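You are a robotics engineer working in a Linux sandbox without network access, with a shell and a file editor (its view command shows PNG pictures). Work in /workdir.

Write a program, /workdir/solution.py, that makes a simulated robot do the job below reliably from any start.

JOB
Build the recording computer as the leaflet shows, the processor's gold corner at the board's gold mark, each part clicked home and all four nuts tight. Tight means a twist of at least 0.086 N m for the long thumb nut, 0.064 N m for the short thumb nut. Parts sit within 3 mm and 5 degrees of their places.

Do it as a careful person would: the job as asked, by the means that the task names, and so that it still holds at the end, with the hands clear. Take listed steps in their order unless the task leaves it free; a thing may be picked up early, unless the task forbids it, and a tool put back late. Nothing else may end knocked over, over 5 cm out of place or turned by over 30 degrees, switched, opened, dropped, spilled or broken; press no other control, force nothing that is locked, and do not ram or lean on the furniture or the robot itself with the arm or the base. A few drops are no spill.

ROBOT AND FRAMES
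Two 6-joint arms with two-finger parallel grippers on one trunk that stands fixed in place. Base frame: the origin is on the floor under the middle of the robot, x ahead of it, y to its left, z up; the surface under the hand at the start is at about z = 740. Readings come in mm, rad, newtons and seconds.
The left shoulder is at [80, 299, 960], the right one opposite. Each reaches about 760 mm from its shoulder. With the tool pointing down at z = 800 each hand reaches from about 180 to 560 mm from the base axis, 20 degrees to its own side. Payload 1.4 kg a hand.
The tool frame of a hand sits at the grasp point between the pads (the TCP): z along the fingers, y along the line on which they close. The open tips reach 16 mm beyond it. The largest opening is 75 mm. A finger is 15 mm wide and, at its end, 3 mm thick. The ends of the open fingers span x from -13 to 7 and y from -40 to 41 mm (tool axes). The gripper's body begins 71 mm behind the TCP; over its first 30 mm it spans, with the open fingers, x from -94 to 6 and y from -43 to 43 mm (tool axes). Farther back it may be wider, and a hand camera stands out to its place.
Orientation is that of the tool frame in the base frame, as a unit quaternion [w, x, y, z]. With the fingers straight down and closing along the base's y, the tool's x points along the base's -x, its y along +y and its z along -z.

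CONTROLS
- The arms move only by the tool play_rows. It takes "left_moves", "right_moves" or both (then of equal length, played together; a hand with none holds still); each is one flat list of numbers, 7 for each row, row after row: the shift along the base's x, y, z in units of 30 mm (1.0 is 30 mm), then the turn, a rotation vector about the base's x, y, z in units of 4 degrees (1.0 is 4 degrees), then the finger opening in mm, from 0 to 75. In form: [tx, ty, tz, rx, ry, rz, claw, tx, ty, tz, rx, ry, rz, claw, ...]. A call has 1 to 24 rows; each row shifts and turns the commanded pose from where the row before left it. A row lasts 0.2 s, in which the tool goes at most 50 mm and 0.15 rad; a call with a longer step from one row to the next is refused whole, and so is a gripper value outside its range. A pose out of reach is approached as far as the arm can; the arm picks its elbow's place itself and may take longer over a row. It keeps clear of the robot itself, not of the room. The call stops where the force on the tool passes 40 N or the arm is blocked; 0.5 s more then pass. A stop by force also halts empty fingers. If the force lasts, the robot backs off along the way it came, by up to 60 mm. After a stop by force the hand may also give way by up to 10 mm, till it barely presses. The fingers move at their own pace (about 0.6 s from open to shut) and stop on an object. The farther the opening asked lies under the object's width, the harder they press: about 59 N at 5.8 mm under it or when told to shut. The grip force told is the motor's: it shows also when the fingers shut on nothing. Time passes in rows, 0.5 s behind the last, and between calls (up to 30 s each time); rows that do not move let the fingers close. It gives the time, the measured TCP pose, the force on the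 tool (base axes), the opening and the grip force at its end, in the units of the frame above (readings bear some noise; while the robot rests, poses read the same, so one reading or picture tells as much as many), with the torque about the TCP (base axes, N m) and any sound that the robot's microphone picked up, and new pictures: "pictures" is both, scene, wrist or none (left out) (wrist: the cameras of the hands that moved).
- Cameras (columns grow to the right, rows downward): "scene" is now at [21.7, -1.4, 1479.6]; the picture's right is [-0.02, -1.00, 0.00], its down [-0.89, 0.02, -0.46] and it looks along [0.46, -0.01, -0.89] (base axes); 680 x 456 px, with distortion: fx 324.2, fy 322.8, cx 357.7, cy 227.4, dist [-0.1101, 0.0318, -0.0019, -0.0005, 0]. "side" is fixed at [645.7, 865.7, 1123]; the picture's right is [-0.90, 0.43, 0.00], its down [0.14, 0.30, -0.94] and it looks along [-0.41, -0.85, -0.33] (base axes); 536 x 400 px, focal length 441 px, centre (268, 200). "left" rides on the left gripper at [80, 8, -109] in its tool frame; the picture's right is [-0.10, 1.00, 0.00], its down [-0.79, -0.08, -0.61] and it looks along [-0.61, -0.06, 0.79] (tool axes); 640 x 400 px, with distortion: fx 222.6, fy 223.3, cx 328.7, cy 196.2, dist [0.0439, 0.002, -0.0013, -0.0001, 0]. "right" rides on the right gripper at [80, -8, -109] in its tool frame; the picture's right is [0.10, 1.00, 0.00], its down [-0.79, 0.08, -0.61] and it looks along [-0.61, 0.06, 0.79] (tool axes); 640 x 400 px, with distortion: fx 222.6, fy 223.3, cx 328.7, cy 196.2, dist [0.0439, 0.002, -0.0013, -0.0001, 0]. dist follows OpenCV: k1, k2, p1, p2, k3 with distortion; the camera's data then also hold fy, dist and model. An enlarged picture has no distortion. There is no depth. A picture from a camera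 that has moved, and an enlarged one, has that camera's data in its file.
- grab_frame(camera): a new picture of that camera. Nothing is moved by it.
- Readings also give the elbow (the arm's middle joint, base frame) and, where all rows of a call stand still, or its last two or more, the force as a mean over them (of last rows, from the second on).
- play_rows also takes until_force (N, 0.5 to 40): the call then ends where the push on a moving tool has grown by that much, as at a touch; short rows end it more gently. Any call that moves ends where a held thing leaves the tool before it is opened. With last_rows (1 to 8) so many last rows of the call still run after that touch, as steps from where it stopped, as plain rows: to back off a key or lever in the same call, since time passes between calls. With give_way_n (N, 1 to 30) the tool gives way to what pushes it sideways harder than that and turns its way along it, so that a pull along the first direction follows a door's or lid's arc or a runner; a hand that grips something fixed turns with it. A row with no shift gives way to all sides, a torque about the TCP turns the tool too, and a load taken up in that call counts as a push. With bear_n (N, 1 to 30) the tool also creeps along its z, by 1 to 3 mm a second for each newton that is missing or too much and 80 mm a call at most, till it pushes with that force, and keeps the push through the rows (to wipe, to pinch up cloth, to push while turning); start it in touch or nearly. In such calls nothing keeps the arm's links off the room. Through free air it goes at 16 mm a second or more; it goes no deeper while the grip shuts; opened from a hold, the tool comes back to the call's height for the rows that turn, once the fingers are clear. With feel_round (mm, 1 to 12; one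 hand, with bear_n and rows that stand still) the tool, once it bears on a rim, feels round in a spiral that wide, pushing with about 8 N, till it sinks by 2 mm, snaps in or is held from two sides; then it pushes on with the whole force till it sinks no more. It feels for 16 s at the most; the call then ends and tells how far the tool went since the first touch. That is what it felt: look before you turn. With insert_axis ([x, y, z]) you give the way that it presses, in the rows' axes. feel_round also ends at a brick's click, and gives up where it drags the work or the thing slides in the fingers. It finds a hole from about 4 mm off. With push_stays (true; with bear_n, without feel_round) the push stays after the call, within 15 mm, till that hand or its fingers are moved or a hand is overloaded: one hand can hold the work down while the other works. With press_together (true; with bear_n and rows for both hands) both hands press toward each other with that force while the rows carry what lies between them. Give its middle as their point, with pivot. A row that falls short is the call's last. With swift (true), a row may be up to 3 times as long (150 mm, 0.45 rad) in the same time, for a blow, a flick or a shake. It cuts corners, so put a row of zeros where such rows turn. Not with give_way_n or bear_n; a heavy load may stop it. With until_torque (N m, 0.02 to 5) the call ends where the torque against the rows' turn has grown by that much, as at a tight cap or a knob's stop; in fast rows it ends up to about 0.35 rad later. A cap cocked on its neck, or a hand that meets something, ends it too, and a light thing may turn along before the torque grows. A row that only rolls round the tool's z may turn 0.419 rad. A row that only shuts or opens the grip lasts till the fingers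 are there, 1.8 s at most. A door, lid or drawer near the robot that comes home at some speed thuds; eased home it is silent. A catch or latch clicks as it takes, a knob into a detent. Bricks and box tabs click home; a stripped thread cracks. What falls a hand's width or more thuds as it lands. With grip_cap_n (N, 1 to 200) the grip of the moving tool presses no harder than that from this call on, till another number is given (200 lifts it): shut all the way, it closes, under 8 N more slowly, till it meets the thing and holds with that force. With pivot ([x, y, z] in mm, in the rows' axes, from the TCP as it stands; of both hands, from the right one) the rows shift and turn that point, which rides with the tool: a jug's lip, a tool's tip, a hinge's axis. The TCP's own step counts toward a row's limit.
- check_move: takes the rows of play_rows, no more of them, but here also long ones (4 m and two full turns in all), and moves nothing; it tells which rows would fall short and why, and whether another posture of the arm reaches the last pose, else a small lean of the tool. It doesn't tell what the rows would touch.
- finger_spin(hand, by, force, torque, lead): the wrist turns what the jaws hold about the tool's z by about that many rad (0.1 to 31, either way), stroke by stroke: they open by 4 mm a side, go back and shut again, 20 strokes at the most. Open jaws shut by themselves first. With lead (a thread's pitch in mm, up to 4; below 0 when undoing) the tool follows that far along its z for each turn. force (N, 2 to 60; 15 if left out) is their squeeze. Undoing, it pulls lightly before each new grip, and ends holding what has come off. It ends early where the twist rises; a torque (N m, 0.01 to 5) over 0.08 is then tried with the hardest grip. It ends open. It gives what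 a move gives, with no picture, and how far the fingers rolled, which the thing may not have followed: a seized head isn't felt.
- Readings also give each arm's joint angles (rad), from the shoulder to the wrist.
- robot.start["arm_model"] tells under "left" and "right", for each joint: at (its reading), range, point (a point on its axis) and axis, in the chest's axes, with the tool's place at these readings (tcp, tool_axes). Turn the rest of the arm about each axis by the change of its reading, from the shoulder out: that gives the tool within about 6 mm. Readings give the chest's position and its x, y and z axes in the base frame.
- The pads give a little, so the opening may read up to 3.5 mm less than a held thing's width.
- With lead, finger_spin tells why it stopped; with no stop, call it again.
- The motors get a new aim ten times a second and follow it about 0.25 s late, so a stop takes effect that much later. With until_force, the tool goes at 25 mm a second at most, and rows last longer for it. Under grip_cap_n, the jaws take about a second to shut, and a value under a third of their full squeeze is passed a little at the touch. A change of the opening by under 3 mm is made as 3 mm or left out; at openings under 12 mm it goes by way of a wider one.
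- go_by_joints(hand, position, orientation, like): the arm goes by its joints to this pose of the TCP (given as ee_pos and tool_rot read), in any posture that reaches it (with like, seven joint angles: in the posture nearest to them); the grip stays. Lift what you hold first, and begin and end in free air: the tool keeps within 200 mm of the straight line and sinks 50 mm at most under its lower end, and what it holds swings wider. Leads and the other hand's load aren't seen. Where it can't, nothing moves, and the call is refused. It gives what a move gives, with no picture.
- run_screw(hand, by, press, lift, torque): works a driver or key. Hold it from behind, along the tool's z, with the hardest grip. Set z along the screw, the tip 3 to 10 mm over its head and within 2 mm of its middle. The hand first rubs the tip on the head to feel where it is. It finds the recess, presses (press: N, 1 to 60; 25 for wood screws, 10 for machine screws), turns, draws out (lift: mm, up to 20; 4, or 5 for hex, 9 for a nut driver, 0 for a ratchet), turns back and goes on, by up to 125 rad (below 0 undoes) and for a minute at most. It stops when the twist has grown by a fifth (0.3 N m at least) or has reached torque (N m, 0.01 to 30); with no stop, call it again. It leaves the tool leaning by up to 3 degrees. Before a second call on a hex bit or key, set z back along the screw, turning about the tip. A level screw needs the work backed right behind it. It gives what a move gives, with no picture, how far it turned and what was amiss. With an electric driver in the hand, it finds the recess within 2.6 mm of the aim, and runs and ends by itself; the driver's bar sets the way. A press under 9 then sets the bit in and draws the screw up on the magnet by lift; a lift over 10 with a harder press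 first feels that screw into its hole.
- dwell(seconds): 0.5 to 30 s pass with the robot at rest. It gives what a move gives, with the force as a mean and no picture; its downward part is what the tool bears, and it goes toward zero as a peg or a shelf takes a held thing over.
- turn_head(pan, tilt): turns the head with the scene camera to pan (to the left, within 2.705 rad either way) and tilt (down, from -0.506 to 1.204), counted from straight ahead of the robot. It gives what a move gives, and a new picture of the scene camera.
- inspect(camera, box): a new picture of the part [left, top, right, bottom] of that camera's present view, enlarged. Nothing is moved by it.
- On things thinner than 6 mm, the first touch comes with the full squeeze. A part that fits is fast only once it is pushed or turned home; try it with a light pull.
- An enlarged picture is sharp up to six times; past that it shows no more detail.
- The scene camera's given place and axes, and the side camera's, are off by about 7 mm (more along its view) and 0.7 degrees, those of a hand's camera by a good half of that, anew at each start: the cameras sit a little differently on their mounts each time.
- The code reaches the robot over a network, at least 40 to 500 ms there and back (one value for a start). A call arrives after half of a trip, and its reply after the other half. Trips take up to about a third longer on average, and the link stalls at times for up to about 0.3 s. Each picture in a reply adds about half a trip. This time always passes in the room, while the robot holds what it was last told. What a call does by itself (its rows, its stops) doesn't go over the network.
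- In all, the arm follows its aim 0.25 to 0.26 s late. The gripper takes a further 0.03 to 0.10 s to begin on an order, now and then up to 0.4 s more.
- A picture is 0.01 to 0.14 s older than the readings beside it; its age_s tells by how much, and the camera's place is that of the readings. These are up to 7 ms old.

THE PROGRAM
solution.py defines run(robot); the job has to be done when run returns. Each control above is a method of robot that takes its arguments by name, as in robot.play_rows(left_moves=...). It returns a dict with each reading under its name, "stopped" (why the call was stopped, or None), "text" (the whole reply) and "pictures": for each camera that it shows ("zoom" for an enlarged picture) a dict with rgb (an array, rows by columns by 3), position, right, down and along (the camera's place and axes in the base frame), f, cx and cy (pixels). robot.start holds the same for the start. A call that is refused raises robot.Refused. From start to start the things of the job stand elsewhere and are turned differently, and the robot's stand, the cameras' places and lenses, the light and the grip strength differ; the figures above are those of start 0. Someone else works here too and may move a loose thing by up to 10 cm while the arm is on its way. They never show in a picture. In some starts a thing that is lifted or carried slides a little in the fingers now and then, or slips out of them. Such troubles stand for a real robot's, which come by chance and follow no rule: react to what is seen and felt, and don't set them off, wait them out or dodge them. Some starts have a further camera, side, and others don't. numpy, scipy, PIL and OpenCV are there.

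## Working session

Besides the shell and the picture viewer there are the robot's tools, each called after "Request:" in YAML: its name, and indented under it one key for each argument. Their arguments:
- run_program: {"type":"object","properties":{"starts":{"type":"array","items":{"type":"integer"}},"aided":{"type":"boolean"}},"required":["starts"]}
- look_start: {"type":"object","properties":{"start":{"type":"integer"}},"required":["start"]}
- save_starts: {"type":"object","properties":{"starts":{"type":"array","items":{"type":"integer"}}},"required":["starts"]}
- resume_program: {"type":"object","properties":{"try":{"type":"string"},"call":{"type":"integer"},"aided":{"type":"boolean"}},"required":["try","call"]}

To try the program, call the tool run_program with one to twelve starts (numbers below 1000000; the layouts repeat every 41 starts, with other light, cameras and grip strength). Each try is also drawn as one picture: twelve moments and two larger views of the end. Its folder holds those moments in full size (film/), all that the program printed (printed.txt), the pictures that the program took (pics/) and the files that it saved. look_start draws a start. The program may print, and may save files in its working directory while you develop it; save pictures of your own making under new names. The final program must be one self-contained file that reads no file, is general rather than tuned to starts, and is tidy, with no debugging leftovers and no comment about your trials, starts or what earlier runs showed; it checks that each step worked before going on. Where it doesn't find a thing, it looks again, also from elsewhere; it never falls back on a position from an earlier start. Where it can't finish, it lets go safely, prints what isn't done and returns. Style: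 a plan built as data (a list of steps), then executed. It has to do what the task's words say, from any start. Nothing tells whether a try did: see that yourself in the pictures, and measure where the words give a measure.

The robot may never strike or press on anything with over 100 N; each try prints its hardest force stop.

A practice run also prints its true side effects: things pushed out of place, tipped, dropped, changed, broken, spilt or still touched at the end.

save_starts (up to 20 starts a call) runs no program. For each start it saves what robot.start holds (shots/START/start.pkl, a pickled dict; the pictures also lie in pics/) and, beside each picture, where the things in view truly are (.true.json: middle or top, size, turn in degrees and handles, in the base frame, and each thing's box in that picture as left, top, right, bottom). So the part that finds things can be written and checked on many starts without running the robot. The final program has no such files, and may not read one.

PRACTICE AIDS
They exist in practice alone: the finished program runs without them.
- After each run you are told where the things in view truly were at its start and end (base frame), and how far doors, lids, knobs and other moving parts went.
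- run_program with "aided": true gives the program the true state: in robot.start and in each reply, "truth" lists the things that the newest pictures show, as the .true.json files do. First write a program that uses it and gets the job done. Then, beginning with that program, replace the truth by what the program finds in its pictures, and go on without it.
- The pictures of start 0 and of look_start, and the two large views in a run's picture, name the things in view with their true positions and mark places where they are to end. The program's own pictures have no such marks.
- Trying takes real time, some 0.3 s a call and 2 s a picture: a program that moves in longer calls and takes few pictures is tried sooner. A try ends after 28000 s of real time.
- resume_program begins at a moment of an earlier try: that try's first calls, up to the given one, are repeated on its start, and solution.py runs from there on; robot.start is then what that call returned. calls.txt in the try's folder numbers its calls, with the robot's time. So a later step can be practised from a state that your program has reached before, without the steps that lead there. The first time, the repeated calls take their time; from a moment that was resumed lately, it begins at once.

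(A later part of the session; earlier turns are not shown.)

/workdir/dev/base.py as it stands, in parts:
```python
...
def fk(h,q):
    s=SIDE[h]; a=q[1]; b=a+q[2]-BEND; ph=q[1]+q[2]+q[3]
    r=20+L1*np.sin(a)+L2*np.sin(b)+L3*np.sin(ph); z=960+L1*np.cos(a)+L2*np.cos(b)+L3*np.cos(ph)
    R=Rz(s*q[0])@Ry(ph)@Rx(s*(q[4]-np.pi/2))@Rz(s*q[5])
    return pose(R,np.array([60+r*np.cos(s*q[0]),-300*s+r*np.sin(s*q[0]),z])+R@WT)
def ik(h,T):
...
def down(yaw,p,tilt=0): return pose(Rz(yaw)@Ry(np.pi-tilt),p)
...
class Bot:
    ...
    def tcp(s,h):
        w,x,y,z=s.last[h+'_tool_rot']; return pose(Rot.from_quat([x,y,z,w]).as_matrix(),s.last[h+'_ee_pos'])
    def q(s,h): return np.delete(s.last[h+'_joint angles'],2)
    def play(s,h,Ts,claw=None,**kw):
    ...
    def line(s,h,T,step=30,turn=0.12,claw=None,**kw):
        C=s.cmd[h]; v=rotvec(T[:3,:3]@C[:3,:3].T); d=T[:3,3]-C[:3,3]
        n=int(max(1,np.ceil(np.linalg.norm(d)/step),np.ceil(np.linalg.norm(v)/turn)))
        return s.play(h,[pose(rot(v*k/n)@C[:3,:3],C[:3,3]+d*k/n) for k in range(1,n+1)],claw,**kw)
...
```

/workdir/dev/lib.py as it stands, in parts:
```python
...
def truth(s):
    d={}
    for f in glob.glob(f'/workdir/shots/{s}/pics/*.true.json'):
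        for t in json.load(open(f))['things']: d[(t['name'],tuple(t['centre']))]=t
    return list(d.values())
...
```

```bash
cd /workdir; cat src/d_finding.py dev/base.py dev/lib.py dev/t_find.py solution.py
```

```text
from c_vision import *

AREA = (130, 780), (-660, 720)
SEARCH_ORDER = [SOUND, MEMORY, CHIP_COOLER, FAN, GRAPHICS, HEAT_SINK, PROCESSOR, DRIVE, SHORT_NUT, LONG_NUT]
NEIGHBOURS = {(MEMORY, MEMORY): [(-32, 0, 20), (32, 0, 20)], (DRIVE, DRIVE): [(35, 0, 50), (-35, 0, 50)],
              (PROCESSOR, DRIVE): [(52, 0, 29), (87, 0, 29)]}


# ---------------------------------------------------------------- finding things in the head's picture

@dataclass(eq=False)
class Thing:
    kind: Kind
    pose: np.ndarray
    rest: Rest
    score: float = 0.0

    @property
    def body(self):
        return self.kind.shape, self.pose

    @property
    def middle(self):
        return apply(self.pose, self.kind.shape.ball()[0])

    def surround(self, margin):
        """Corners of a box round it."""
        points = apply(self.pose, self.kind.shape.wire)
        return np.array(list(itertools.product(*zip(points.min(0) - margin, points.max(0) + margin))))

    def slack(self, across):
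        """How firmly it is taken to stay in its pose during a fit."""
        return spread([self.rest.degrees, self.rest.degrees, 20], [across, across, self.rest.mm])


class Finder:
    """Finds things of known kinds in one picture of the table."""

    def __init__(self, picture, bodies, wood=None):
        self.picture = picture
        self.bodies = list(bodies)
        self.view = picture.from_above(*AREA, TABLE, 2.0)
        self.wood = np.median(chroma(self.view.rgb[60:-60, 70:250]), (0, 1)) if wood is None else wood
        field = edge_field(self.view, 0.5)
        self.corners = cv2.GaussianBlur(norm(field, axis=2), (0, 0), 3) - norm(cv2.GaussianBlur(field, (0, 0), 3), axis=2)

    def peaks(self, evidence, blur, gap, least, count):
        """Places on the table where the evidence peaks, apart from what is known already."""
        evidence = evidence * self.view.valid * self.view.free_of(self.bodies + self.view.screens, 2)
        evidence = cv2.GaussianBlur(evidence.astype(np.float32), (0, 0), blur / 2)
        places = []
        while len(places) < count and evidence.max() > least:
            place = cv2.minMaxLoc(evidence)[3]
            cv2.circle(evidence, place, int(gap / 2), 0, -1)
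            places.append(self.view.on_level(np.array(place), TABLE))
        return places

    def seeds(self, kind):
        """Where to look for a kind: first by its colour, then wherever there are corners."""
        size = kind.shape.ball()[1]
        places = []
        if kind.colour:
            evidence = likeness(self.view.smooth(), self.wood, kind.colour) * (self.corners if kind.colour == "grey" else 1)
            places = self.peaks(evidence, 0.3 * size, 0.9 * size, 0.01, 4)
        return places + self.peaks(self.corners, max(3.0, 0.15 * size), 0.9 * size, 0.04, 3 if places else 12)

    def refine(self, thing, reach):
        """Fits a thing to the picture and scores it."""
        shape, guess = thing.kind.shape, thing.pose
        for grain, reaches in ((reach / 3.5, (reach, reach / 2)), (0, (1.6, 0.9))):
            part = self.picture.cut(thing.surround(2 * reach), grain)
            if part is None:
                return thing
            thing.pose, share, _ = fit(shape, thing.pose, [part], self.bodies, thing.slack(10), reaches, guess)
        colour = colour_share(part, self.wood, shape, thing.pose, self.bodies)
        telling = thing.kind.colour or (thing.kind is LONG_NUT and abs(thing.rest.down[2]) < 0.9)
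        thing.score = share * (0.5 + 0.5 * colour if telling else 1.0) - 0.04 * thing.rest.rare
        return thing

    def near(self, kind, seed, radius, rests):
        """The best match of a kind within a radius of a place on the table."""
        middle, size = kind.shape.ball()
        cell = float(np.clip(size / 28, 1.0, 4.0))
        tries = []
        for rest in rests:
            folds = (kind.folds or 1000) if abs(rest.down[2]) > 0.99 else 1
            yaws = np.linspace(0, 2 * PI / folds, int(np.ceil(2.6 * size / cell / folds)), endpoint=False)
            poses = [kind.resting(rest, yaw) for yaw in yaws]
            x, y, _ = self.view.on_level(self.view.project(seed), apply(poses[0], middle)[2])
            found = hunt(self.picture, self.wood, kind.shape, [shift(x, y) @ T for T in poses], radius, cell, self.bodies)
            others = [entry for entry in found if apart(entry[1], found[0][1])[1] > 40]
            tries += [(score, Thing(kind, pose, rest)) for score, pose in found[:1] + others[:1]]
        tries.sort(key=lambda entry: -entry[0])
        things = [self.refine(thing, 2.2 * cell) for score, thing in tries[:4] if score > 0.7 * tries[0][0]]
        return max(things, key=lambda thing: thing.score, default=None)

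    def find(self, kind, hints=(), radius=None, least=0.46):
        """The best match of a kind, or None; it looks at the hinted places first. It counts as known from then on."""
        seeds = list(hints) + ([] if radius else self.seeds(kind))
        best = None
        for rare, seed in itertools.product((False, True), seeds):
            rests = [rest for rest in kind.rests if rest.rare == rare]
            thing = self.near(kind, seed, radius or 0.5 * kind.shape.ball()[1] + 14, rests)
            if thing and thing.score > (best.score if best else least):
                best = thing
            if best and best.score > 0.58:
                break
        if best:
            self.bodies.append(best.body)
        return best

    def behind(self, point):
        """The place on the table that the camera sees behind a point."""
        return self.view.on_level(self.view.project(point), TABLE)

    def parts(self, wanted):
        """Looks for one part of each kind listed; those that stand in a row give one another away."""
        found = []
        for kind in sorted(wanted, key=SEARCH_ORDER.index):
            hints = [apply(thing.pose, place) for thing in found for place in NEIGHBOURS.get((thing.kind, kind), ())]
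            hints = [self.behind(point) for point in hints if all(norm(point - t.middle) > 15 for t in found)]
            thing = self.find(kind, hints)
            found += [thing] if thing else []
        return found

    def furniture(self, frame, parts):
        """The racks and the pin board."""
        found = []
        x, y, _ = frame.middle
        for kind, owner, offset, otherwise in ((MEMORY_RACK, MEMORY, (0, 0, 0), (x + 100, y + 300)),
                                               (STAND, DRIVE, (-35, 0, 0), (x + 120, y - 350)),
                                               (CARD_RACK, GRAPHICS, (102, -30, 0), (x - 100, y + 330)),
                                               (PIN_BOARD, None, None, (x - 130, y - 330))):
            places = [apply(t.pose, offset) for t in parts if t.kind is owner and t.rest is owner.rests[0]]
            seed = np.r_[np.mean(places, 0)[:2] if places else otherwise, TABLE]
            thing = self.find(kind, [seed], 30 if places else 190, 0.25)
            found += [thing] if thing else []
        return found
import numpy as np, cv2, pickle
from scipy.spatial.transform import Rotation as Rot
def rot(v): return Rot.from_rotvec(np.asarray(v,float)).as_matrix()
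def Rx(a): return rot([a,0,0])
def Ry(a): return rot([0,a,0])
def Rz(a): return rot([0,0,a])
def pose(R=None,p=(0,0,0)):
    T=np.eye(4)
    if R is not None: T[:3,:3]=R
    T[:3,3]=p; return T
def inv(T): return pose(T[:3,:3].T,-T[:3,:3].T@T[:3,3])
def app(T,P): return np.asarray(P,float)@T[:3,:3].T+T[:3,3]
def rotvec(R): return Rot.from_matrix(R[:3,:3]).as_rotvec()
SIDE={'left':-1,'right':1}
LO=np.array([-2.583,-1.535,0.035,-1.535,0.035,-2.059]); HI=np.array([3.019,2.059,3.054,1.535,3.106,2.059])
L1,L2,BEND,L3=264.,252.24,0.2402,74.
WT=np.array([44.,0,166.3])
def fk(h,q):
    s=SIDE[h]; a=q[1]; b=a+q[2]-BEND; ph=q[1]+q[2]+q[3]
    r=20+L1*np.sin(a)+L2*np.sin(b)+L3*np.sin(ph); z=960+L1*np.cos(a)+L2*np.cos(b)+L3*np.cos(ph)
    R=Rz(s*q[0])@Ry(ph)@Rx(s*(q[4]-np.pi/2))@Rz(s*q[5])
    return pose(R,np.array([60+r*np.cos(s*q[0]),-300*s+r*np.sin(s*q[0]),z])+R@WT)
def ik(h,T):
    s=SIDE[h]; R=T[:3,:3]; W=T[:3,3]-R@WT-[60,-300*s,960]
    yaw=np.arctan2(W[1],W[0]); M=Rz(-yaw)@R
    a=-np.arcsin(np.clip(M[1,2],-1,1)); ph=np.arctan2(M[0,2],M[2,2])%(2*np.pi); b=np.arctan2(M[1,0],M[1,1])
    r=np.hypot(W[0],W[1])-20-L3*np.sin(ph); z=W[2]-L3*np.cos(ph); d=np.hypot(r,z)
    c=(d*d-L1*L1-L2*L2)/(2*L1*L2)
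    if abs(c)>1: return None
    e=np.arccos(c); q1=np.arctan2(r,z)-np.arctan2(L2*np.sin(e),L1+L2*c); q2=e+BEND
    q=np.array([s*yaw,q1,q2,ph-q1-q2,s*a+np.pi/2,s*b])
    return q if np.all(q>LO) and np.all(q<HI) else None
def down(yaw,p,tilt=0): return pose(Rz(yaw)@Ry(np.pi-tilt),p)
def campose(p): return pose(np.array([p['right'],p['down'],p['along']]).T,p['position'])
def project(p,P,T=None):
    T=campose(p) if T is None else T
    X=app(inv(T),np.atleast_2d(P)); x=X[:,:2]/X[:,2:]
    d=p.get('dist')
    if d is not None:
        r2=(x**2).sum(1,keepdims=True); xy=x[:,:1]*x[:,1:]
        x=x*(1+d[0]*r2+d[1]*r2*r2)+np.hstack([2*d[2]*xy+d[3]*(r2+2*x[:,:1]**2),d[2]*(r2+2*x[:,1:]**2)+2*d[3]*xy])
    return x*[p['f'],p.get('fy',p['f'])]+[p['cx'],p['cy']]
class Bot:
    def __init__(s,robot):
        s.r=robot; s.last=dict(robot.start); s.cmd={h:s.tcp(h) for h in SIDE}; s.claw={h:75 for h in SIDE}
        s.cam=dict(robot.start['pictures']); s.log=[]
        s.mount={h:inv(s.tcp(h))@campose(s.cam[h]) for h in SIDE if h in s.cam}
    def tcp(s,h):
        w,x,y,z=s.last[h+'_tool_rot']; return pose(Rot.from_quat([x,y,z,w]).as_matrix(),s.last[h+'_ee_pos'])
    def q(s,h): return np.delete(s.last[h+'_joint angles'],2)
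    def play(s,h,Ts,claw=None,**kw):
        if claw is not None: s.claw[h]=claw
        for i in range(0,len(Ts),24):
            rows=[]
            for T in Ts[i:i+24]:
                C=s.cmd[h]; rows+=list((T[:3,3]-C[:3,3])/30)+list(np.degrees(rotvec(T[:3,:3]@C[:3,:3].T))/4)+[s.claw[h]]; s.cmd[h]=T
            r=s.r.play_rows(**{h+'_moves':[float(x) for x in rows]},**kw); s.last.update(r)
            if r['stopped']: s.cmd[h]=s.tcp(h); break
        return r
    def line(s,h,T,step=30,turn=0.12,claw=None,**kw):
        C=s.cmd[h]; v=rotvec(T[:3,:3]@C[:3,:3].T); d=T[:3,3]-C[:3,3]
        n=int(max(1,np.ceil(np.linalg.norm(d)/step),np.ceil(np.linalg.norm(v)/turn)))
        return s.play(h,[pose(rot(v*k/n)@C[:3,:3],C[:3,3]+d*k/n) for k in range(1,n+1)],claw,**kw)
    def snap(s,cam,P=None,zoom=None,box=None,tag=''):
        p=s.cam[cam]
        if P is not None:
            T=s.tcp(cam)@s.mount[cam] if cam in SIDE else campose(p)
            u=project(p,P,T)[0]; H,W=p['rgb'].shape[:2]; w,hh=W/zoom/2,H/zoom/2
            u=np.clip(u,[w,hh],[W-w,H-hh]); box=[int(round(x)) for x in (u[0]-w,u[1]-hh,u[0]+w,u[1]+hh)]
        if box is None: r=s.r.grab_frame(camera=cam); pic=r['pictures'][cam]; s.cam[cam]=pic
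        else: r=s.r.inspect(camera=cam,box=box); pic=r['pictures']['zoom']
        pic=dict(pic,cam=cam,tag=tag,box=box,truth=r.get('truth'))
        if cam in SIDE: pic.update(tcp=s.tcp(cam),q=s.q(cam),width=s.last[cam+'_grip_width'])
        s.log.append(pic); return pic
    def save(s,name='log.pkl'): pickle.dump(s.log,open(name,'wb'))
import sys,time,pickle,json,glob; sys.path.insert(0,'/workdir/src'); sys.path.insert(0,'/workdir/dev')
from c_vision import *
from sheet import sheet
np.set_printoptions(precision=2,suppress=True,linewidth=170)
src=open('/workdir/dev/meas.py').read(); exec(src[src.index('def draw'):])
def pic(q,pose=None): return Picture(q['rgb'],q['f'],(q['cx'],q['cy']),camera_pose(q) if pose is None else pose)
STARTS=[0,1,2,3,4,5,6,7,8,9,10,11,12,14]
def log(s): return pickle.load(open('/workdir/runs/%s_start%d/log.pkl'%('008' if s in(2,3) else '009',s),'rb'))
def truth(s):
    d={}
    for f in glob.glob(f'/workdir/shots/{s}/pics/*.true.json'):
        for t in json.load(open(f))['things']: d[(t['name'],tuple(t['centre']))]=t
    return list(d.values())
def save(im,name='s'): cv2.imwrite('/workdir/v/%s.png'%name,im[...,::-1])
from lib import *
from d_finding import *
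cv2.setNumThreads(1)
NAMES={'frame':'open computer frame','fan':'cooling fan','long nut':'long thumb nut','short nut':'short thumb nut'}
ims=[]
for s in eval(sys.argv[1]):
    M=mosaic([pic(q) for q in log(s) if q['tag']=='tile']); tr=truth(s); t0=time.time()
    f=Finder(M,[(TRUNK,np.eye(4))]); fr=f.find(FRAME); B=flat(*fr.pose[:2,3],yaw_of(fr.pose)); M.pose=B@inv(fr.pose)@M.pose; fr.pose=B
    t=[x for x in tr if 'frame' in x['name']][0]; off=np.r_[np.array(t['centre'][:2])-apply(B,[18,0,0])[:2],0]
    f=Finder(M,[(TRUNK,np.eye(4)),fr.body]); lf=f.find(LEAFLET_FOOT,[np.array([B[0,3]+280,0,TABLE])],220,0.3); lf.kind=LEAFLET; f.bodies.append(lf.body)
    P=f.parts([SOUND]+[MEMORY]*4+[CHIP_COOLER,FAN,GRAPHICS,HEAT_SINK,DRIVE,DRIVE,SHORT_NUT,SHORT_NUT,PROCESSOR,LONG_NUT,LONG_NUT]); th=[fr,lf]+P+f.furniture(fr,P); out=[]
    for x in th:
        k=x.kind; c=[t for t in tr if t['name']==NAMES.get(k.name,k.name)]; e=''
        if c:
            t=min(c,key=lambda t:norm(x.middle+off-t['centre'])); d=norm(x.middle+off-t['centre']); tilt=np.degrees(np.arccos(np.clip(x.pose[2,2],-1,1)))
            if (d>15 and not(k is DRIVE and 30<d<42)) or abs(tilt-t['tilt'])>5: e=' ERR(%.0f,%.0f/%d)'%(d,tilt,t['tilt'])
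        if e or x.score<0.6: out.append('%s %.2f%s'%(k.name,x.score,e))
    print(s,len(P),len(th),'%.0fs'%(time.time()-t0),', '.join(out),flush=True)
    pickle.dump([(x.kind.name,x.pose,x.kind.rests.index(x.rest) if x.rest in x.kind.rests else 0) for x in th],open('found%d.pkl'%s,'wb'))
    c=M.cut(np.array([[160,-520,740],[160,560,740],[760,620,740],[760,-550,740]]),1.3); ims.append(draw(c,[x.body for x in th]))
sheet(ims[:4],'/workdir/v/%s.png'%sys.argv[2],2,0.9)
import sys,time; sys.path.insert(0,'/workdir/dev')
from base import *
def run(robot):
    t0=time.time()
    b=Bot(robot)
    for h in SIDE: b.line(h,down(0.3*-SIDE[h],[200,-560*SIDE[h],1000]),45)
    p=b.cam['scene']=robot.turn_head(pan=0.03,tilt=1.08)['pictures']['scene']; robot.dwell(seconds=2)
    g=np.array([[x,y,z] for x in np.arange(150,781,30) for y in np.arange(-660,721,30) for z in (740,800)],float); u=project(p,g)
    u=u[(u>0).all(1)&(u<[680,456]).all(1)]
    w,hh=114,76; lo=u.min(0)
    for top in range(int(lo[1]),int(u[:,1].max())-8,hh-6):
        r=u[(u[:,1]>=top)&(u[:,1]<top+hh)]; a,c=r[:,0].min(),r[:,0].max(); n=int(np.ceil((c-a-8)/(w-8)))
        for left in np.linspace(a,c-w,n): b.snap('scene',box=[int(left),top,int(left)+w,top+hh],tag='tile')
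    b.snap('scene',box=[0,0,680,456],tag='full')
    for h in SIDE:
        b.line(h,down(0.5*SIDE[h],[330,-330*SIDE[h],950]),45)
        for w in (75,40,12):
            b.play(h,[b.cmd[h]],claw=w); b.snap(h,box=[220,130,440,268],tag='w%d'%w)
        b.snap(h,box=[80,0,560,300],tag='own')
    b.save(); print(len(b.log),time.strftime('%T',time.gmtime(t0)),time.strftime('%T',time.gmtime()))
```

```bash
cd /workdir; cat dev/m_arm.py dev/m_finger.py dev/sheet.py; cat dev/m_world.py; ls runs; ls shots/0 shots/0/pics
```

```text
from meas import *
import base, os
L=pickle.load(open('/workdir/runs/007_start0/log.pkl','rb')); table,pcb=pickle.load(open('charts0.pkl','rb')); BW=pcb.frame
if not os.path.exists('loc7.pkl'):
    out={}
    for i,q in enumerate(L):
        if q['tag'] in('cal','small','own'):
            p=Picture(q); n,C=locate(p,[table],[(Shape().box((-156,192),(-130,130),(0,25)),BW)],35,4,15); n,C=locate(p,[table,pcb],[(Shape().box((-156,192),(-130,130),(0,25)),BW)],8,4,15); out[i]=(n,p.pose)
    pickle.dump(out,open('loc7.pkl','wb'))
out=pickle.load(open('loc7.pkl','rb')); print([v[0] for v in out.values()])
from scipy.optimize import least_squares
def grav(h,q):
    a=q[1]; b=a+q[2]-0.24; ph=q[1]+q[2]+q[3]
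    def U(q):
        a=q[1]; b=a+q[2]-0.24; T=base.fk(h,q); ph=q[1]+q[2]+q[3]
        z1=264*np.cos(a); z2=z1+252*np.cos(b); z3=z2+74*np.cos(ph)
        return 9.81e-3*(1.47*z1/2+0.98*(z1+z2)/2+0.47*(z2+z3)/2+0.4*z3+0.9*apply(T,[-42,0,-95])[2])
    return np.array([-(U(q+1e-4*e)-U(q))/1e-4 for e in np.eye(6)])
for h in HANDS:
    idx=[i for i in out if L[i]['cam']==h and out[i][0]>25]
    Q=np.array([base.ik(h,L[i]['tcp']) for i in idx]); Qr=np.array([L[i]['q'] for i in idx])
    Mt=[inv(L[i]['tcp'])@Picture(L[i]).told for i in idx]; M=nudged(Mt[0],np.mean([step_to(Mt[0],m) for m in Mt],0))
    Q=np.array([base.ik(h,Picture(L[i]).told@inv(M)) for i in idx]); print('mount',M[:3,3],np.abs(Q-Qr).max(0)*1000)
    G=np.array([grav(h,q) for q in Q]); D=np.sign(np.vstack([Q[:1]*0,np.diff(Q,axis=0)]))
    for name,F in (('off',[1+0*Q]),('off+g',[1+0*Q,G]),('off+g+sg',[1+0*Q,G,np.tanh(G/0.05)]),('+dir',[1+0*Q,G,np.tanh(G/0.05),D]),('+lin',[1+0*Q,G,np.tanh(G/0.05),D,Q-Q.mean(0)])):
        def model(x,k): return nudged(np.eye(4),x[:6])@base.fk(h,Q[k]+sum(f[k]*x[12+6*j:18+6*j] for j,f in enumerate(F)))@nudged(M,x[6:12])
        def res(x): return np.concatenate([step_to(model(x,k),out[i][1])*[200,200,200,1,1,1] for k,i in enumerate(idx)]+[x*np.r_[[20,20,20,.05,.05,.05],[30,30,30,.1,.1,.1],[3]*6*len(F)]])
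        s=least_squares(res,np.zeros(12+6*len(F)),loss='soft_l1',f_scale=0.5); r=s.fun[:6*len(idx)].reshape(-1,6)
        print(h,name,'rms deg',np.degrees(r[:,:3].std(0)/200),'mm',r[:,3:].std(0))
        if name in('off+g+sg','+lin'): print('  base',np.degrees(s.x[:3]),s.x[3:6],'mount',np.degrees(s.x[6:9]),s.x[9:12]); print(np.degrees(s.x[12:].reshape(-1,6)))
        if name=='off+g+sg':
            Bs=nudged(np.eye(4),s.x[:6]); Mm=nudged(M,s.x[6:12]); E=[]
            for k,i in enumerate(idx):
                t=least_squares(lambda q:step_to(Bs@base.fk(h,q)@Mm,out[i][1])*[200,200,200,1,1,1],Q[k]); E.append(np.degrees(t.x-Q[k]))
            pickle.dump((Q,G,D,np.array(E),[L[i]['tag'] for i in idx]),open('arm_%s.pkl'%h,'wb'))
from meas import *
import glob
pics=[]
for f in sorted(glob.glob('/workdir/runs/009_start*/log.pkl')+glob.glob('/workdir/runs/008_start[23]/log.pkl')):
    for q in pickle.load(open(f,'rb')):
        if q['tag'] in('w75','w40'):
            p=Picture(q); p.pose=p.nom=inv(q['tcp'])@p.told; p.w=round(q['width']); p.group=(f,q['cam']); pics.append(p)
ZO=[15.5,5,-4,-10,-16,-24]; ZB=[14,4,-6]
par=dict(xf=4.5,zt=16.5,xb=-7,**{'t%d'%i:v for i,v in enumerate([3,4.2,5.5,6.5,9,12.5])},**{'b%d'%i:v for i,v in enumerate([-10,-20,-31])})
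def make(w,xf,zt,xb,**k):
    s=Shape(1.)
    for sg in (1,-1):
        o=[(xf,sg*(w/2+k['t%d'%i]),z) for i,z in enumerate(ZO)]; b=[(xb,sg*w/2,zt)]+[(k['b%d'%i],sg*w/2,z) for i,z in enumerate(ZB)]
        for c in (o,b,[(xf,sg*w/2,zt),(xb,sg*w/2,zt)]):
            for a,d in zip(c,c[1:]):
                a,d=np.array(a),np.array(d); s.edges=np.vstack([s.edges]+[np.r_[a+(d-a)*u,unit(d-a),1] for u in np.linspace(.1,.9,8)])
        s.edges=np.vstack([s.edges]+[np.r_[xf,sg*(w/2+y),zt,0,1,0,2] for y in (.8,1.2,1.6,2)])
    return s
groups=sorted({p.group for p in pics}); names=list(par)
# coarse: search shift maximizing edge support
for g in groups:
    P=[p for p in pics if p.group==g]; best=None
    for dx in (-8,-4,0,4,8):
      for dy in (-6,-2,2,6):
        T=shift(dx,dy,0); tot=0
        for p in P: p.pose=P[0].nom
        for p in P+P[:1]: T,sh,_=fit(make(p.w,**par),T,[p],[],spread(0.4,5),(3,1.5) if tot==0 else (1.5,),guess=np.eye(4)); tot+=sh
        if best is None or tot>best[0]: best=(tot,T)
    for p in P: p.pose=inv(best[1])@P[0].nom; p.nom=P[0].nom
for reach in (2,1.5,1,0.7,0.7,0.5,0.5):
    n=len(names); N=n+6*len(groups); rows=[]
    S={w:[make(w,**par).edges]+[make(w,**dict(par,**{k:par[k]+1e-3})).edges for k in names] for w in (75,40)}
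    for p in pics:
        E=S[p.w]; ok=p.inside(p.project(E[0][:,:3])); P=E[0][ok,:3]; ways,off,clear=edge_offsets(p,P,E[0][ok,3:6],reach)
        J=np.zeros((len(P),N)); J[:,:n]=np.array([((e[ok,:3]-P)*ways).sum(1)*1e3 for e in E[1:]]).T; k=n+6*groups.index(p.group)
        J[:,k:k+6]=-np.einsum('ni,nij->nj',ways,rigid_slopes(P,p.eye)); rows.append((J,off,clear*E[0][ok,6]))
    J,off,w=(np.concatenate(c) for c in zip(*rows)); x=np.zeros(N)
    D=np.r_[np.ones(n)*0.01,np.tile(np.diag(spread(0.4,4)),len(groups))]; x0=np.r_[np.zeros(n),np.concatenate([step_to(p.pose,p.nom) for g in groups for p in [q for q in pics if q.group==g][:1]])]
    for _ in range(4):
        tr=w/(1+((off-J@x)/(0.3*reach))**2)**2/0.3**2; x=np.linalg.solve(J.T@(J*tr[:,None])+np.diag(D),J.T@(tr*off)+D*x0)
    for k,v in zip(names,x): par[k]+=v
    for p in pics: k=n+6*groups.index(p.group); p.pose=nudged(p.pose,x[k:k+6])
    print(reach,np.median(abs(off-J@x)),{k:round(float(v),2) for k,v in par.items()})
E=np.array([step_to(p.nom,p.pose) for p in pics[::2]]); E[:,:3]=np.degrees(E[:,:3]); print(E.mean(0),E.std(0),abs(E).max(0))
sheet([draw(p,[(make(p.w,**par),np.eye(4))]) for p in pics[:36:6]],'/workdir/v/s.png',3,0.8)
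import sys,pickle,numpy as np,cv2
def sheet(imgs,out,cols=3,scale=1.0,labels=None):
    H=max(i.shape[0] for i in imgs); W=max(i.shape[1] for i in imgs)
    rows=(len(imgs)+cols-1)//cols; S=np.zeros((rows*H,cols*W,3),np.uint8)
    for k,i in enumerate(imgs):
        i=np.ascontiguousarray(i).copy()
        if labels: cv2.putText(i,str(labels[k]),(4,16),0,0.55,(255,255,0),2)
        S[k//cols*H:k//cols*H+i.shape[0],k%cols*W:k%cols*W+i.shape[1]]=i
    if scale!=1: S=cv2.resize(S,None,fx=scale,fy=scale,interpolation=cv2.INTER_AREA if scale<1 else cv2.INTER_CUBIC)
    cv2.imwrite(out,S[...,::-1])
if __name__=='__main__':
    L=pickle.load(open(sys.argv[1],'rb'))
    idx=eval(sys.argv[2]) if len(sys.argv)>2 else range(len(L))
    idx=list(idx)
    sheet([L[i]['rgb'] for i in idx],'/workdir/v/s.png',int(sys.argv[3]) if len(sys.argv)>3 else 3,float(sys.argv[4]) if len(sys.argv)>4 else 1,['%d %s'%(i,L[i].get('tag','')) for i in idx])
    print(len(L))
from meas import *
T4=pickle.load(open('/workdir/dev/T004.pkl','rb')); par,B0=pickle.load(open('board_par.pkl','rb'))
L4=pickle.load(open('/workdir/runs/004_start0/log.pkl','rb')); L5=pickle.load(open('/workdir/runs/005_start0/log.pkl','rb')); L6=pickle.load(open('/workdir/runs/006_start0/log.pkl','rb'))
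BW=flat(380,40,rad(-89))@shift(-18,0,0)
def world(T,ZP):
    T=inv(B0)@T; return BW@at(T,(T[:3,3]-[-21.38,10.77,14])/1.0215+[0,0,ZP])
for ZP in (26.4,):
    S=world(T4['scene'],ZP)
    table=Chart([Picture(p,S@inv(Picture(L4[3]).told)@Picture(p).told) for p in L5[1:16]],np.eye(4),(130,760),(-650,700),740,1.0,36)
    pcb=Chart([Picture(p,S) for p in L4[:12]],BW,(-122,122),(-122,122),ZP,0.5,16)
    for i in (12,19,20,27):
        p=Picture(L4[i],world(T4[L4[i]['tag']],ZP)); T0=p.pose
        n,C=locate(p,[table],[(Shape().box((-156,192),(-130,130),(0,25)),BW)],5,4,15); s=step_to(T0,p.pose)
        print(ZP,i,n,np.degrees(s[:3]),s[3:])
print(step_to(Picture(L4[0]).told,S))
pics=[]
for run,L in ((4,L4),(5,L5),(6,L6[:-1])):
    poses={}
    for i,q in enumerate(L):
        if q['box'] is None: continue
        p=Picture(q); key=(q['cam'],tuple(np.round(p.told[:3,3],0)) if run!=5 else q['tag'])
        if q['cam']=='scene': poses[key]=S@inv(Picture(L4[3]).told)@p.told
        elif run==4: poses[key]=world(T4[q['tag']],ZP)
        elif key not in poses:
            if q['cam']=='side': p0=Picture(pickle.load(open('/workdir/shots/0/start.pkl','rb'))['pictures']['side']); poses[key]=p.told
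            else:
                n,C=locate(p,[table],[],35,4,15); n,C=locate(p,[table,pcb],[(Shape().box((-156,192),(-130,130),(0,25)),BW)],5,4,15); poses[key]=p.pose; print(run,i,n,end='; ')
        p.pose=poses[key]; p.cache={}; p.run,p.i,p.cam,p.group,p.raw=run,i,q['cam'],(run,)+key,{k:v for k,v in q.items() if k!='rgb'}; pics.append(p)
pickle.dump((table,pcb),open('charts0.pkl','wb')); pickle.dump((pics,BW),open('world0.pkl','wb'))
002_start0
003_start0
004_start0
005_start0
006_start0
007_start0
008_start1
008_start2
008_start3
008_start4
009_start0
009_start1
009_start10
009_start11
009_start12
009_start14
009_start4
009_start5
009_start6
009_start7
009_start8
009_start9
shots/0:
pics
start.pkl

shots/0/pics:
000_left.json
000_left.png
000_left.true.json
000_right.json
000_right.png
000_right.true.json
000_scene.json
000_scene.png
000_scene.true.json
000_side.json
000_side.png
000_side.true.json
```

View /workdir/start0/pics/000_scene.png

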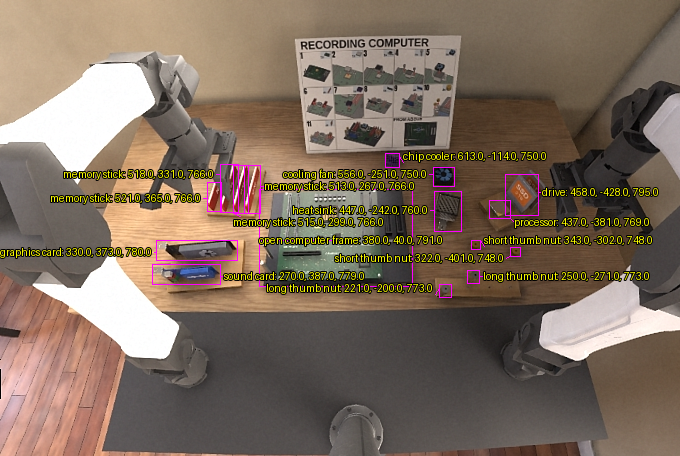

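```bash
cd /workdir; python3 - <<'E'
import sys; sys.path.insert(0,'dev')
from lib import *
for t in truth(0): print(t['name'],t['centre'],t['size'],t['yaw'],t.get('tilt'))
for s in range(20):
    t=[x for x in truth(s) if 'frame' in x['name']][0]; print(s,t['centre'],t['yaw'],end=' | ')
E
cat dev/meas.py | sed -n 1,60p
```

```text
open computer frame [380.0, 40.0, 791.0] [348.0, 260.0, 102.0] -89.0 0
processor [437.0, -381.0, 769.0] [40.0, 40.0, 6.0] -66.0 0
heat sink [447.0, -242.0, 760.0] [120.0, 56.0, 41.0] 163.0 0
long thumb nut [221.0, -200.0, 773.0] [20.0, 20.0, 46.0] 39.0 0
long thumb nut [250.0, -271.0, 773.0] [20.0, 20.0, 46.0] 56.0 0
cooling fan [556.0, -251.0, 750.0] [50.0, 50.0, 20.0] -92.0 0
memory stick [521.0, 365.0, 766.0] [7.0, 133.0, 39.0] -94.0 3
memory stick [518.0, 331.0, 766.0] [7.0, 133.0, 39.0] -94.0 3
memory stick [515.0, 299.0, 766.0] [7.0, 133.0, 39.0] -94.0 3
memory stick [513.0, 267.0, 766.0] [7.0, 133.0, 39.0] -94.0 3
chip cooler [613.0, -114.0, 750.0] [36.0, 36.0, 21.0] -8.0 0
graphics card [330.0, 373.0, 780.0] [173.0, 25.0, 63.0] -85.0 1
sound card [270.0, 387.0, 779.0] [135.0, 22.0, 63.0] -85.0 0
short thumb nut [343.0, -302.0, 748.0] [20.0, 20.0, 17.0] -158.0 0
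short thumb nut [322.0, -401.0, 748.0] [20.0, 20.0, 17.0] -3.0 0
drive [458.0, -428.0, 795.0] [7.0, 70.0, 100.0] -66.0 0
0 [380.0, 40.0, 791.0] -89.0 | 1 [467.0, 14.0, 791.0] -97.0 | 2 [306.0, 127.0, 791.0] -94.0 | 3 [357.0, 131.0, 791.0] -4.0 | 4 [393.0, 65.0, 791.0] -180.0 | 5 [412.0, 149.0, 791.0] 13.0 | 6 [390.0, 150.0, 791.0] 174.0 | 7 [469.0, 88.0, 791.0] -3.0 | 8 [442.0, -45.0, 791.0] -87.0 | 9 [417.0, -6.0, 791.0] -2.0 | 10 [407.0, 41.0, 791.0] -88.0 | 11 [328.0, -29.0, 791.0] -86.0 | 12 [310.0, 71.0, 791.0] -99.0 | 13 [458.0, -27.0, 791.0] -82.0 | 14 [516.0, 158.0, 791.0] -78.0 | 15 [455.0, 14.0, 791.0] -80.0 | 16 [359.0, 123.0, 791.0] -93.0 | 17 [398.0, 140.0, 791.0] 85.0 | 18 [508.0, 31.0, 791.0] 167.0 | 19 [368.0, 26.0, 791.0] -96.0 | import sys,time,pickle; sys.path.insert(0,'/workdir/src'); sys.path.insert(0,'/workdir/dev')
from c_vision import *
from sheet import sheet
np.set_printoptions(precision=2,suppress=True,linewidth=170)
def draw(pic,bodies,scale=1,crop=None,col=(0,255,255),size=(420,300)):
    """overlay; crop: world point + mm half width"""
    A=np.array([[scale,0,(scale-1)/2],[0,scale,(scale-1)/2]],float); out=tuple(int(v) for v in pic.size*scale)
    if crop is not None:
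        c=pic.project(np.array([crop[0]],float))[0]; s=size[0]/2/(crop[1]/pic.grain(np.array([crop[0]],float))[0])
        A=np.array([[s,0,size[0]/2-s*c[0]],[0,s,size[1]/2-s*c[1]]]); out=size
    im=cv2.warpAffine(pic.rgb,A,out,flags=cv2.INTER_CUBIC)
    for k,(sh,T) in enumerate(bodies):
        _,P,t,w=visible_edges(pic,sh,T,bodies[:k]+bodies[k+1:])
        for a,b in zip(pic.project(P-0.35*t),pic.project(P+0.35*t)):
            cv2.line(im,tuple(int(v) for v in (A@np.r_[a,1])*16),tuple(int(v) for v in (A@np.r_[b,1])*16),col,1,cv2.LINE_AA,4)
    return im
def shows(pic,P): 
    P=np.array([P],float); return pic.inside(pic.project(P),20)[0] and apply(inv(pic.pose),P)[0,2]>0
def tune(make,par,pose,pics,free_pose=(),bodies=(),reaches=(3,2,1.2,0.8,0.6),fixed=(),groups=False):
    par=dict(par); names=[n for n in par if n not in fixed]
    for reach in reaches:
      for it in range(2):
        sh=make(**par); alt=[make(**dict(par,**{n:par[n]+1e-3})) for n in names]; rows=[]
        gs=sorted({p.group for p in pics}) if groups else []
        for p in pics:
            keep,P,t,w=visible_edges(p,sh,pose,list(bodies))
            if len(P)<3: continue
            eye=apply(inv(pose),p.eye); ways,off,clear=edge_offsets(p,P,t,reach); o=sh.outline(eye)
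            J=[]
            for a in alt:
                oa=a.outline(eye); J.append(((apply(pose,oa[keep,:3])-P)*ways).sum(1)*1e3 if len(oa)==len(o) else 0*off)
            Jp=np.einsum('ni,nij->nj',ways,rigid_slopes(P,pose[:3,3]))[:,list(free_pose)]
            Jg=np.zeros((len(P),6*len(gs)))
            if gs: k=gs.index(p.group); Jg[:,6*k:6*k+6]=-np.einsum('ni,nij->nj',ways,rigid_slopes(P,p.eye))
            rows.append((np.c_[np.array(J).T.reshape(len(P),-1),Jp,Jg],off,w*clear/(p.grain(P)+.1)**2))
        J,off,w=(np.concatenate(c) for c in zip(*rows)); x=np.zeros(J.shape[1])
        D=np.diag(np.r_[np.ones(len(names)+len(free_pose))*2,np.tile([1e7,1e7,1e7,100,100,100],len(gs))])
        for _ in range(5):
            tr=w/(1+((off-J@x)/(0.3*reach))**2)**2; H=J.T@(J*tr[:,None])+D; x=np.linalg.solve(H,J.T@(tr*off))
        for n,v in zip(names,x): par[n]+=v
        s=np.zeros(6); s[list(free_pose)]=x[len(names):len(names)+len(free_pose)]; pose=nudged(pose,s)
        for p in pics:
            if gs: k=len(names)+len(free_pose)+6*gs.index(p.group); p.pose=nudged(p.pose,x[k:k+6])
    sd=np.sqrt(np.diag(np.linalg.inv(H)))
    print(' '.join('%s=%.2f%s'%(n,par[n],'?' if s>0.15 else '') for n,s in zip(names,sd)),'| pose',pose[:3,3],np.degrees(turn_of(pose)))
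    return par,pose
def plane(pic,F,xs,ys,s,gamma=1.0,step=10):
    """rectified view on F's xy plane, y up, with ticks"""
    size=(int((xs[1]-xs[0])*s),int((ys[1]-ys[0])*s)); grid=F@shift(xs[0],ys[1],0)@np.diag([1/s,-1/s,1,1])
    im,v=pic.plan_view(grid,size); im=(255*(im/255.)**gamma*v[...,None]).astype(np.uint8); ov=im.copy()
    for x in range(int(np.ceil(xs[0]/step))*step,xs[1],step):
        u=int(round((x-xs[0])*s)); cv2.putText(im,str(x),(u-8,10),0,0.35,(255,255,0),1)
        for y in range(int(np.ceil(ys[0]/step))*step,ys[1],step):
            w=int(round((ys[1]-y)*s)); cv2.drawMarker(im,(u,w),(0,255,255),cv2.MARKER_CROSS,4,1); cv2.putText(im,str(y),(0,w+4),0,0.35,(255,255,0),1)
    return im
```

```bash
cd /workdir/dev; python3 - <<'E'
import pickle,numpy as np
np.set_printoptions(precision=2,suppress=True,linewidth=170)
for h in ('left','right'):
    Q,G,D,E,tags=pickle.load(open('arm_%s.pkl'%h,'rb'))
    print(h,len(Q)); print('G range',G.min(0),G.max(0))
    for j in range(6):
        A=np.c_[np.ones(len(Q)),G[:,j],np.tanh(G[:,j]/0.05),D[:,j]]
        x=np.linalg.solve(A.T@A+1e-2*np.eye(4),A.T@E[:,j]); print(j,x,'res %.3f'%(E[:,j]-A@x).std(),'raw %.2f'%E[:,j].std())
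E
cat /workdir/runs/007_start0/printed.txt | head -50; head -c 1500 /workdir/runs/007_start0/calls.txt
```

```text
left 52
G range [-0.    3.74  4.96 -0.54 -0.26 -0.01] [ 0.   12.31  6.14  0.72  0.3   0.01]
0 [-1.91 -0.   -0.   -0.1 ] res 0.127 raw 0.16
1 [ 0.3   0.03  0.3  -0.01] res 0.091 raw 0.13
2 [-0.25  0.12 -0.25  0.01] res 0.175 raw 0.18
3 [-2.05  0.53 -0.   -0.01] res 0.192 raw 0.26
4 [-3.47  0.7   0.08 -0.01] res 0.059 raw 0.19
5 [-4.26 -0.02 -0.38 -0.03] res 0.153 raw 0.16
right 48
G range [-0.    3.64  4.96 -0.49 -0.26 -0.01] [-0.   13.78  6.23  0.83  0.31  0.01]
0 [-0.05  0.    0.   -0.11] res 0.076 raw 0.13
1 [ 0.18  0.02  0.18 -0.01] res 0.076 raw 0.09
2 [-0.21  0.11 -0.21 -0.01] res 0.117 raw 0.12
3 [-0.52  0.13  0.17  0.  ] res 0.086 raw 0.23
4 [ 1.45  0.99  0.05 -0.01] res 0.056 raw 0.16
5 [ 1.03 -0.   -0.08  0.  ] res 0.055 raw 0.06
[-0.29031249  0.17672563  1.95528087  1.00958615  1.57079633  0.73115829]
[-0.08766007  0.18741265  1.94246033  1.01171967  1.57079633 -0.63698562]
[-0.19042315  0.22301626  1.89887101  1.01970538  1.57079633  0.04564947]
[-0.03394562 -0.01085742  2.16002783  0.99242225  1.57079633 -1.9540675 ]
1 1.6 s play_rows
2 1.8 s inspect
3 4.4 s play_rows
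4 5.3 s play_rows
5 5.4 s inspect
6 5.7 s inspect
7 6.0 s inspect
8 9.6 s play_rows
9 10.5 s play_rows
10 10.7 s inspect
11 10.9 s inspect
12 11.2 s inspect
13 13.4 s play_rows
14 14.3 s play_rows
15 14.4 s inspect
16 14.7 s inspect
17 15.0 s inspect
18 19.4 s play_rows
19 20.3 s play_rows
20 20.4 s inspect
21 20.7 s inspect
22 21.0 s inspect
23 22.2 s play_rows
24 23.1 s play_rows
25 23.2 s inspect
26 24.4 s play_rows
27 25.3 s play_rows
28 25.5 s inspect
29 26.7 s play_rows
30 27.6 s play_rows
31 27.7 s inspect
32 28.9 s play_rows
33 29.8 s play_rows
34 30.0 s inspect
35 31.2 s play_rows
36 32.1 s play_rows
37 32.3 s inspect
38 36.9 s play_rows
39 42.3 s play_rows
40 46.0 s play_rows
41 46.2 s inspect
42 48.4 s play_rows
43 48.6 s inspect
44 54.2 s play_rows
45 59.8 s play_rows
46 60.6 s play_rows
47 60.8 s inspect
48 66.4 s play_rows
49 71.1 s play_rows
50 71.3 s inspect
51 76.9 s play_rows
52 80.2 s play_rows
53 80.3 s inspect
54 81.3 s play_rows
55 81.5 s inspect
56 82.6 s play_rows
57 82.8 s inspect
58 83.7 s play_rows
59 83.9 s inspect
60 89.5 s play_rows
61 92.8 s play_rows
62 93.0 s inspect
63 97.6 s play_rows
64 97.8 s inspect
65 101.8 s play_rows
66 102.0 s inspect
67 105.7 s play_rows
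68 105.9 s inspect
69 109.9 s play_rows
70 110.1 s inspect
71 111.1 s play_rows
72 111.3 s inspect
73 112.2 s play_rows
74 112.4 s inspect
75 113.4 s play_rows
76 113.6 s inspect
77 115.6 s play_rows
78 115.8 s inspect
79 121.4 s pl
```

```bash
cd /workdir; cp solution.py dev/survey_script.py; cat > solution.py <<'E'
import sys,time; sys.path.insert(0,'/workdir/dev')
from base import *
def run(robot):
    b=Bot(robot); out=[]; h='right'
    def step(q):
        b.play(h,[fk(h,q)]); out.append((q.copy(),ik(h,b.tcp(h)),b.q(h),b.last[h+'_force'],b.last[h+'_wrist_torque']))
    for T in (down(0.5,[430,-100,900]),):
        b.line(h,T,40); q0=ik(h,T); q=q0.copy()
        for n,d in ((10,0.003),(20,-0.003),(24,0.0015),(3,-0.02),(3,0.02),(2,-0.01),(2,0.01)):
            for k in range(n): q=q+d*np.array([1,1,-1,1.5,1.5,1.5]); step(q)
    pickle.dump(out,open('stair.pkl','wb'))
E
```

```text
(no output)
```

Request:
run_program:
  starts: [0,1]

```text
start 0: the program ran to its end; ended at 60 s after 65 calls; force stops 0; side effects: none; picture: runs/010_start0/film.png
truly, at the start (base frame, mm): open computer frame middle [380.0, 40.0, 791.0], turned -89.0 degrees; processor middle [437.0, -381.0, 769.0], turned -66.0 degrees; heat sink middle [447.0, -242.0, 760.0], turned 163.0 degrees; long thumb nut middle [221.0, -200.0, 773.0], turned 39.0 degrees; long thumb nut middle [250.0, -271.0, 773.0], turned 56.0 degrees; cooling fan middle [556.0, -251.0, 750.0], turned -92.0 degrees; memory stick middle [521.0, 365.0, 766.0], turned -94.0 degrees; memory stick middle [518.0, 331.0, 766.0], turned -94.0 degrees; memory stick middle [515.0, 299.0, 766.0], turned -94.0 degrees; memory stick middle [513.0, 267.0, 766.0], turned -94.0 degrees; chip cooler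 middle [613.0, -114.0, 750.0], turned -8.0 degrees; graphics card middle [330.0, 373.0, 780.0], turned -85.0 degrees; sound card middle [270.0, 387.0, 779.0], turned -85.0 degrees; short thumb nut middle [343.0, -302.0, 748.0], turned -158.0 degrees; short thumb nut middle [322.0, -401.0, 748.0], turned -3.0 degrees; drive middle [458.0, -428.0, 795.0], turned -66.0 degrees
truly, at the end (base frame, mm): open computer frame middle [380.0, 40.0, 791.0], turned -89.0 degrees; processor middle [437.0, -381.0, 769.0], turned -66.0 degrees; heat sink middle [447.0, -242.0, 760.0], turned 163.0 degrees; long thumb nut middle [221.0, -200.0, 773.0], turned 39.0 degrees; long thumb nut middle [250.0, -271.0, 773.0], turned 56.0 degrees; cooling fan middle [556.0, -251.0, 750.0], turned -92.0 degrees; memory stick middle [521.0, 365.0, 766.0], turned -94.0 degrees; memory stick middle [518.0, 331.0, 766.0], turned -94.0 degrees; memory stick middle [515.0, 299.0, 766.0], turned -94.0 degrees; memory stick middle [513.0, 267.0, 766.0], turned -94.0 degrees; chip cooler middle [613.0, -114.0, 750.0], turned -8.0 degrees; graphics card middle [330.0, 373.0, 780.0], turned -85.0 degrees; sound card middle [270.0, 387.0, 779.0], turned -85.0 degrees; short thumb nut middle [343.0, -302.0, 748.0], turned -158.0 degrees; short thumb nut middle [322.0, -401.0, 748.0], turned -3.0 degrees; drive middle [458.0, -428.0, 795.0], turned -66.0 degrees

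start 1: the program ran to its end; ended at 76 s after 65 calls; force stops 0; side effects: none; picture: runs/010_start1/film.png
truly, at the start (base frame, mm): open computer frame middle [467.0, 14.0, 791.0], turned -97.0 degrees; processor middle [467.0, -239.0, 769.0], turned -69.0 degrees; heat sink middle [659.0, -497.0, 760.0], turned -25.0 degrees; long thumb nut middle [285.0, -72.0, 763.0], turned -83.0 degrees; long thumb nut middle [281.0, -157.0, 763.0], turned 118.0 degrees; cooling fan middle [509.0, -460.0, 750.0], turned 74.0 degrees; memory stick middle [523.0, 360.0, 766.0], turned -89.0 degrees; memory stick middle [524.0, 325.0, 766.0], turned -89.0 degrees; memory stick middle [525.0, 293.0, 766.0], turned -89.0 degrees; memory stick middle [526.0, 261.0, 766.0], turned -89.0 degrees; chip cooler middle [686.0, -351.0, 750.0], turned -64.0 degrees; graphics card middle [467.0, 481.0, 752.0], turned 142.0 degrees; sound card middle [314.0, 349.0, 779.0], turned -95.0 degrees; short thumb nut middle [267.0, -359.0, 758.0], turned -137.0 degrees; short thumb nut middle [339.0, -245.0, 748.0], turned 57.0 degrees; drive middle [485.0, -288.0, 795.0], turned -69.0 degrees
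truly, at the end (base frame, mm): open computer frame middle [467.0, 14.0, 791.0], turned -97.0 degrees; processor middle [467.0, -239.0, 769.0], turned -69.0 degrees; heat sink middle [659.0, -497.0, 760.0], turned -25.0 degrees; long thumb nut middle [285.0, -72.0, 763.0], turned -83.0 degrees; long thumb nut middle [281.0, -157.0, 763.0], turned 118.0 degrees; cooling fan middle [509.0, -460.0, 750.0], turned 74.0 degrees; memory stick middle [523.0, 360.0, 766.0], turned -89.0 degrees; memory stick middle [524.0, 325.0, 766.0], turned -89.0 degrees; memory stick middle [525.0, 293.0, 766.0], turned -89.0 degrees; memory stick middle [526.0, 261.0, 766.0], turned -89.0 degrees; chip cooler middle [686.0, -351.0, 750.0], turned -64.0 degrees; graphics card middle [467.0, 481.0, 752.0], turned 142.0 degrees; sound card middle [314.0, 349.0, 779.0], turned -95.0 degrees; short thumb nut middle [339.0, -245.0, 748.0], turned 57.0 degrees; drive middle [485.0, -288.0, 795.0], turned -69.0 degrees; drive middle [499.0, -321.0, 795.0], turned -69.0 degrees
```

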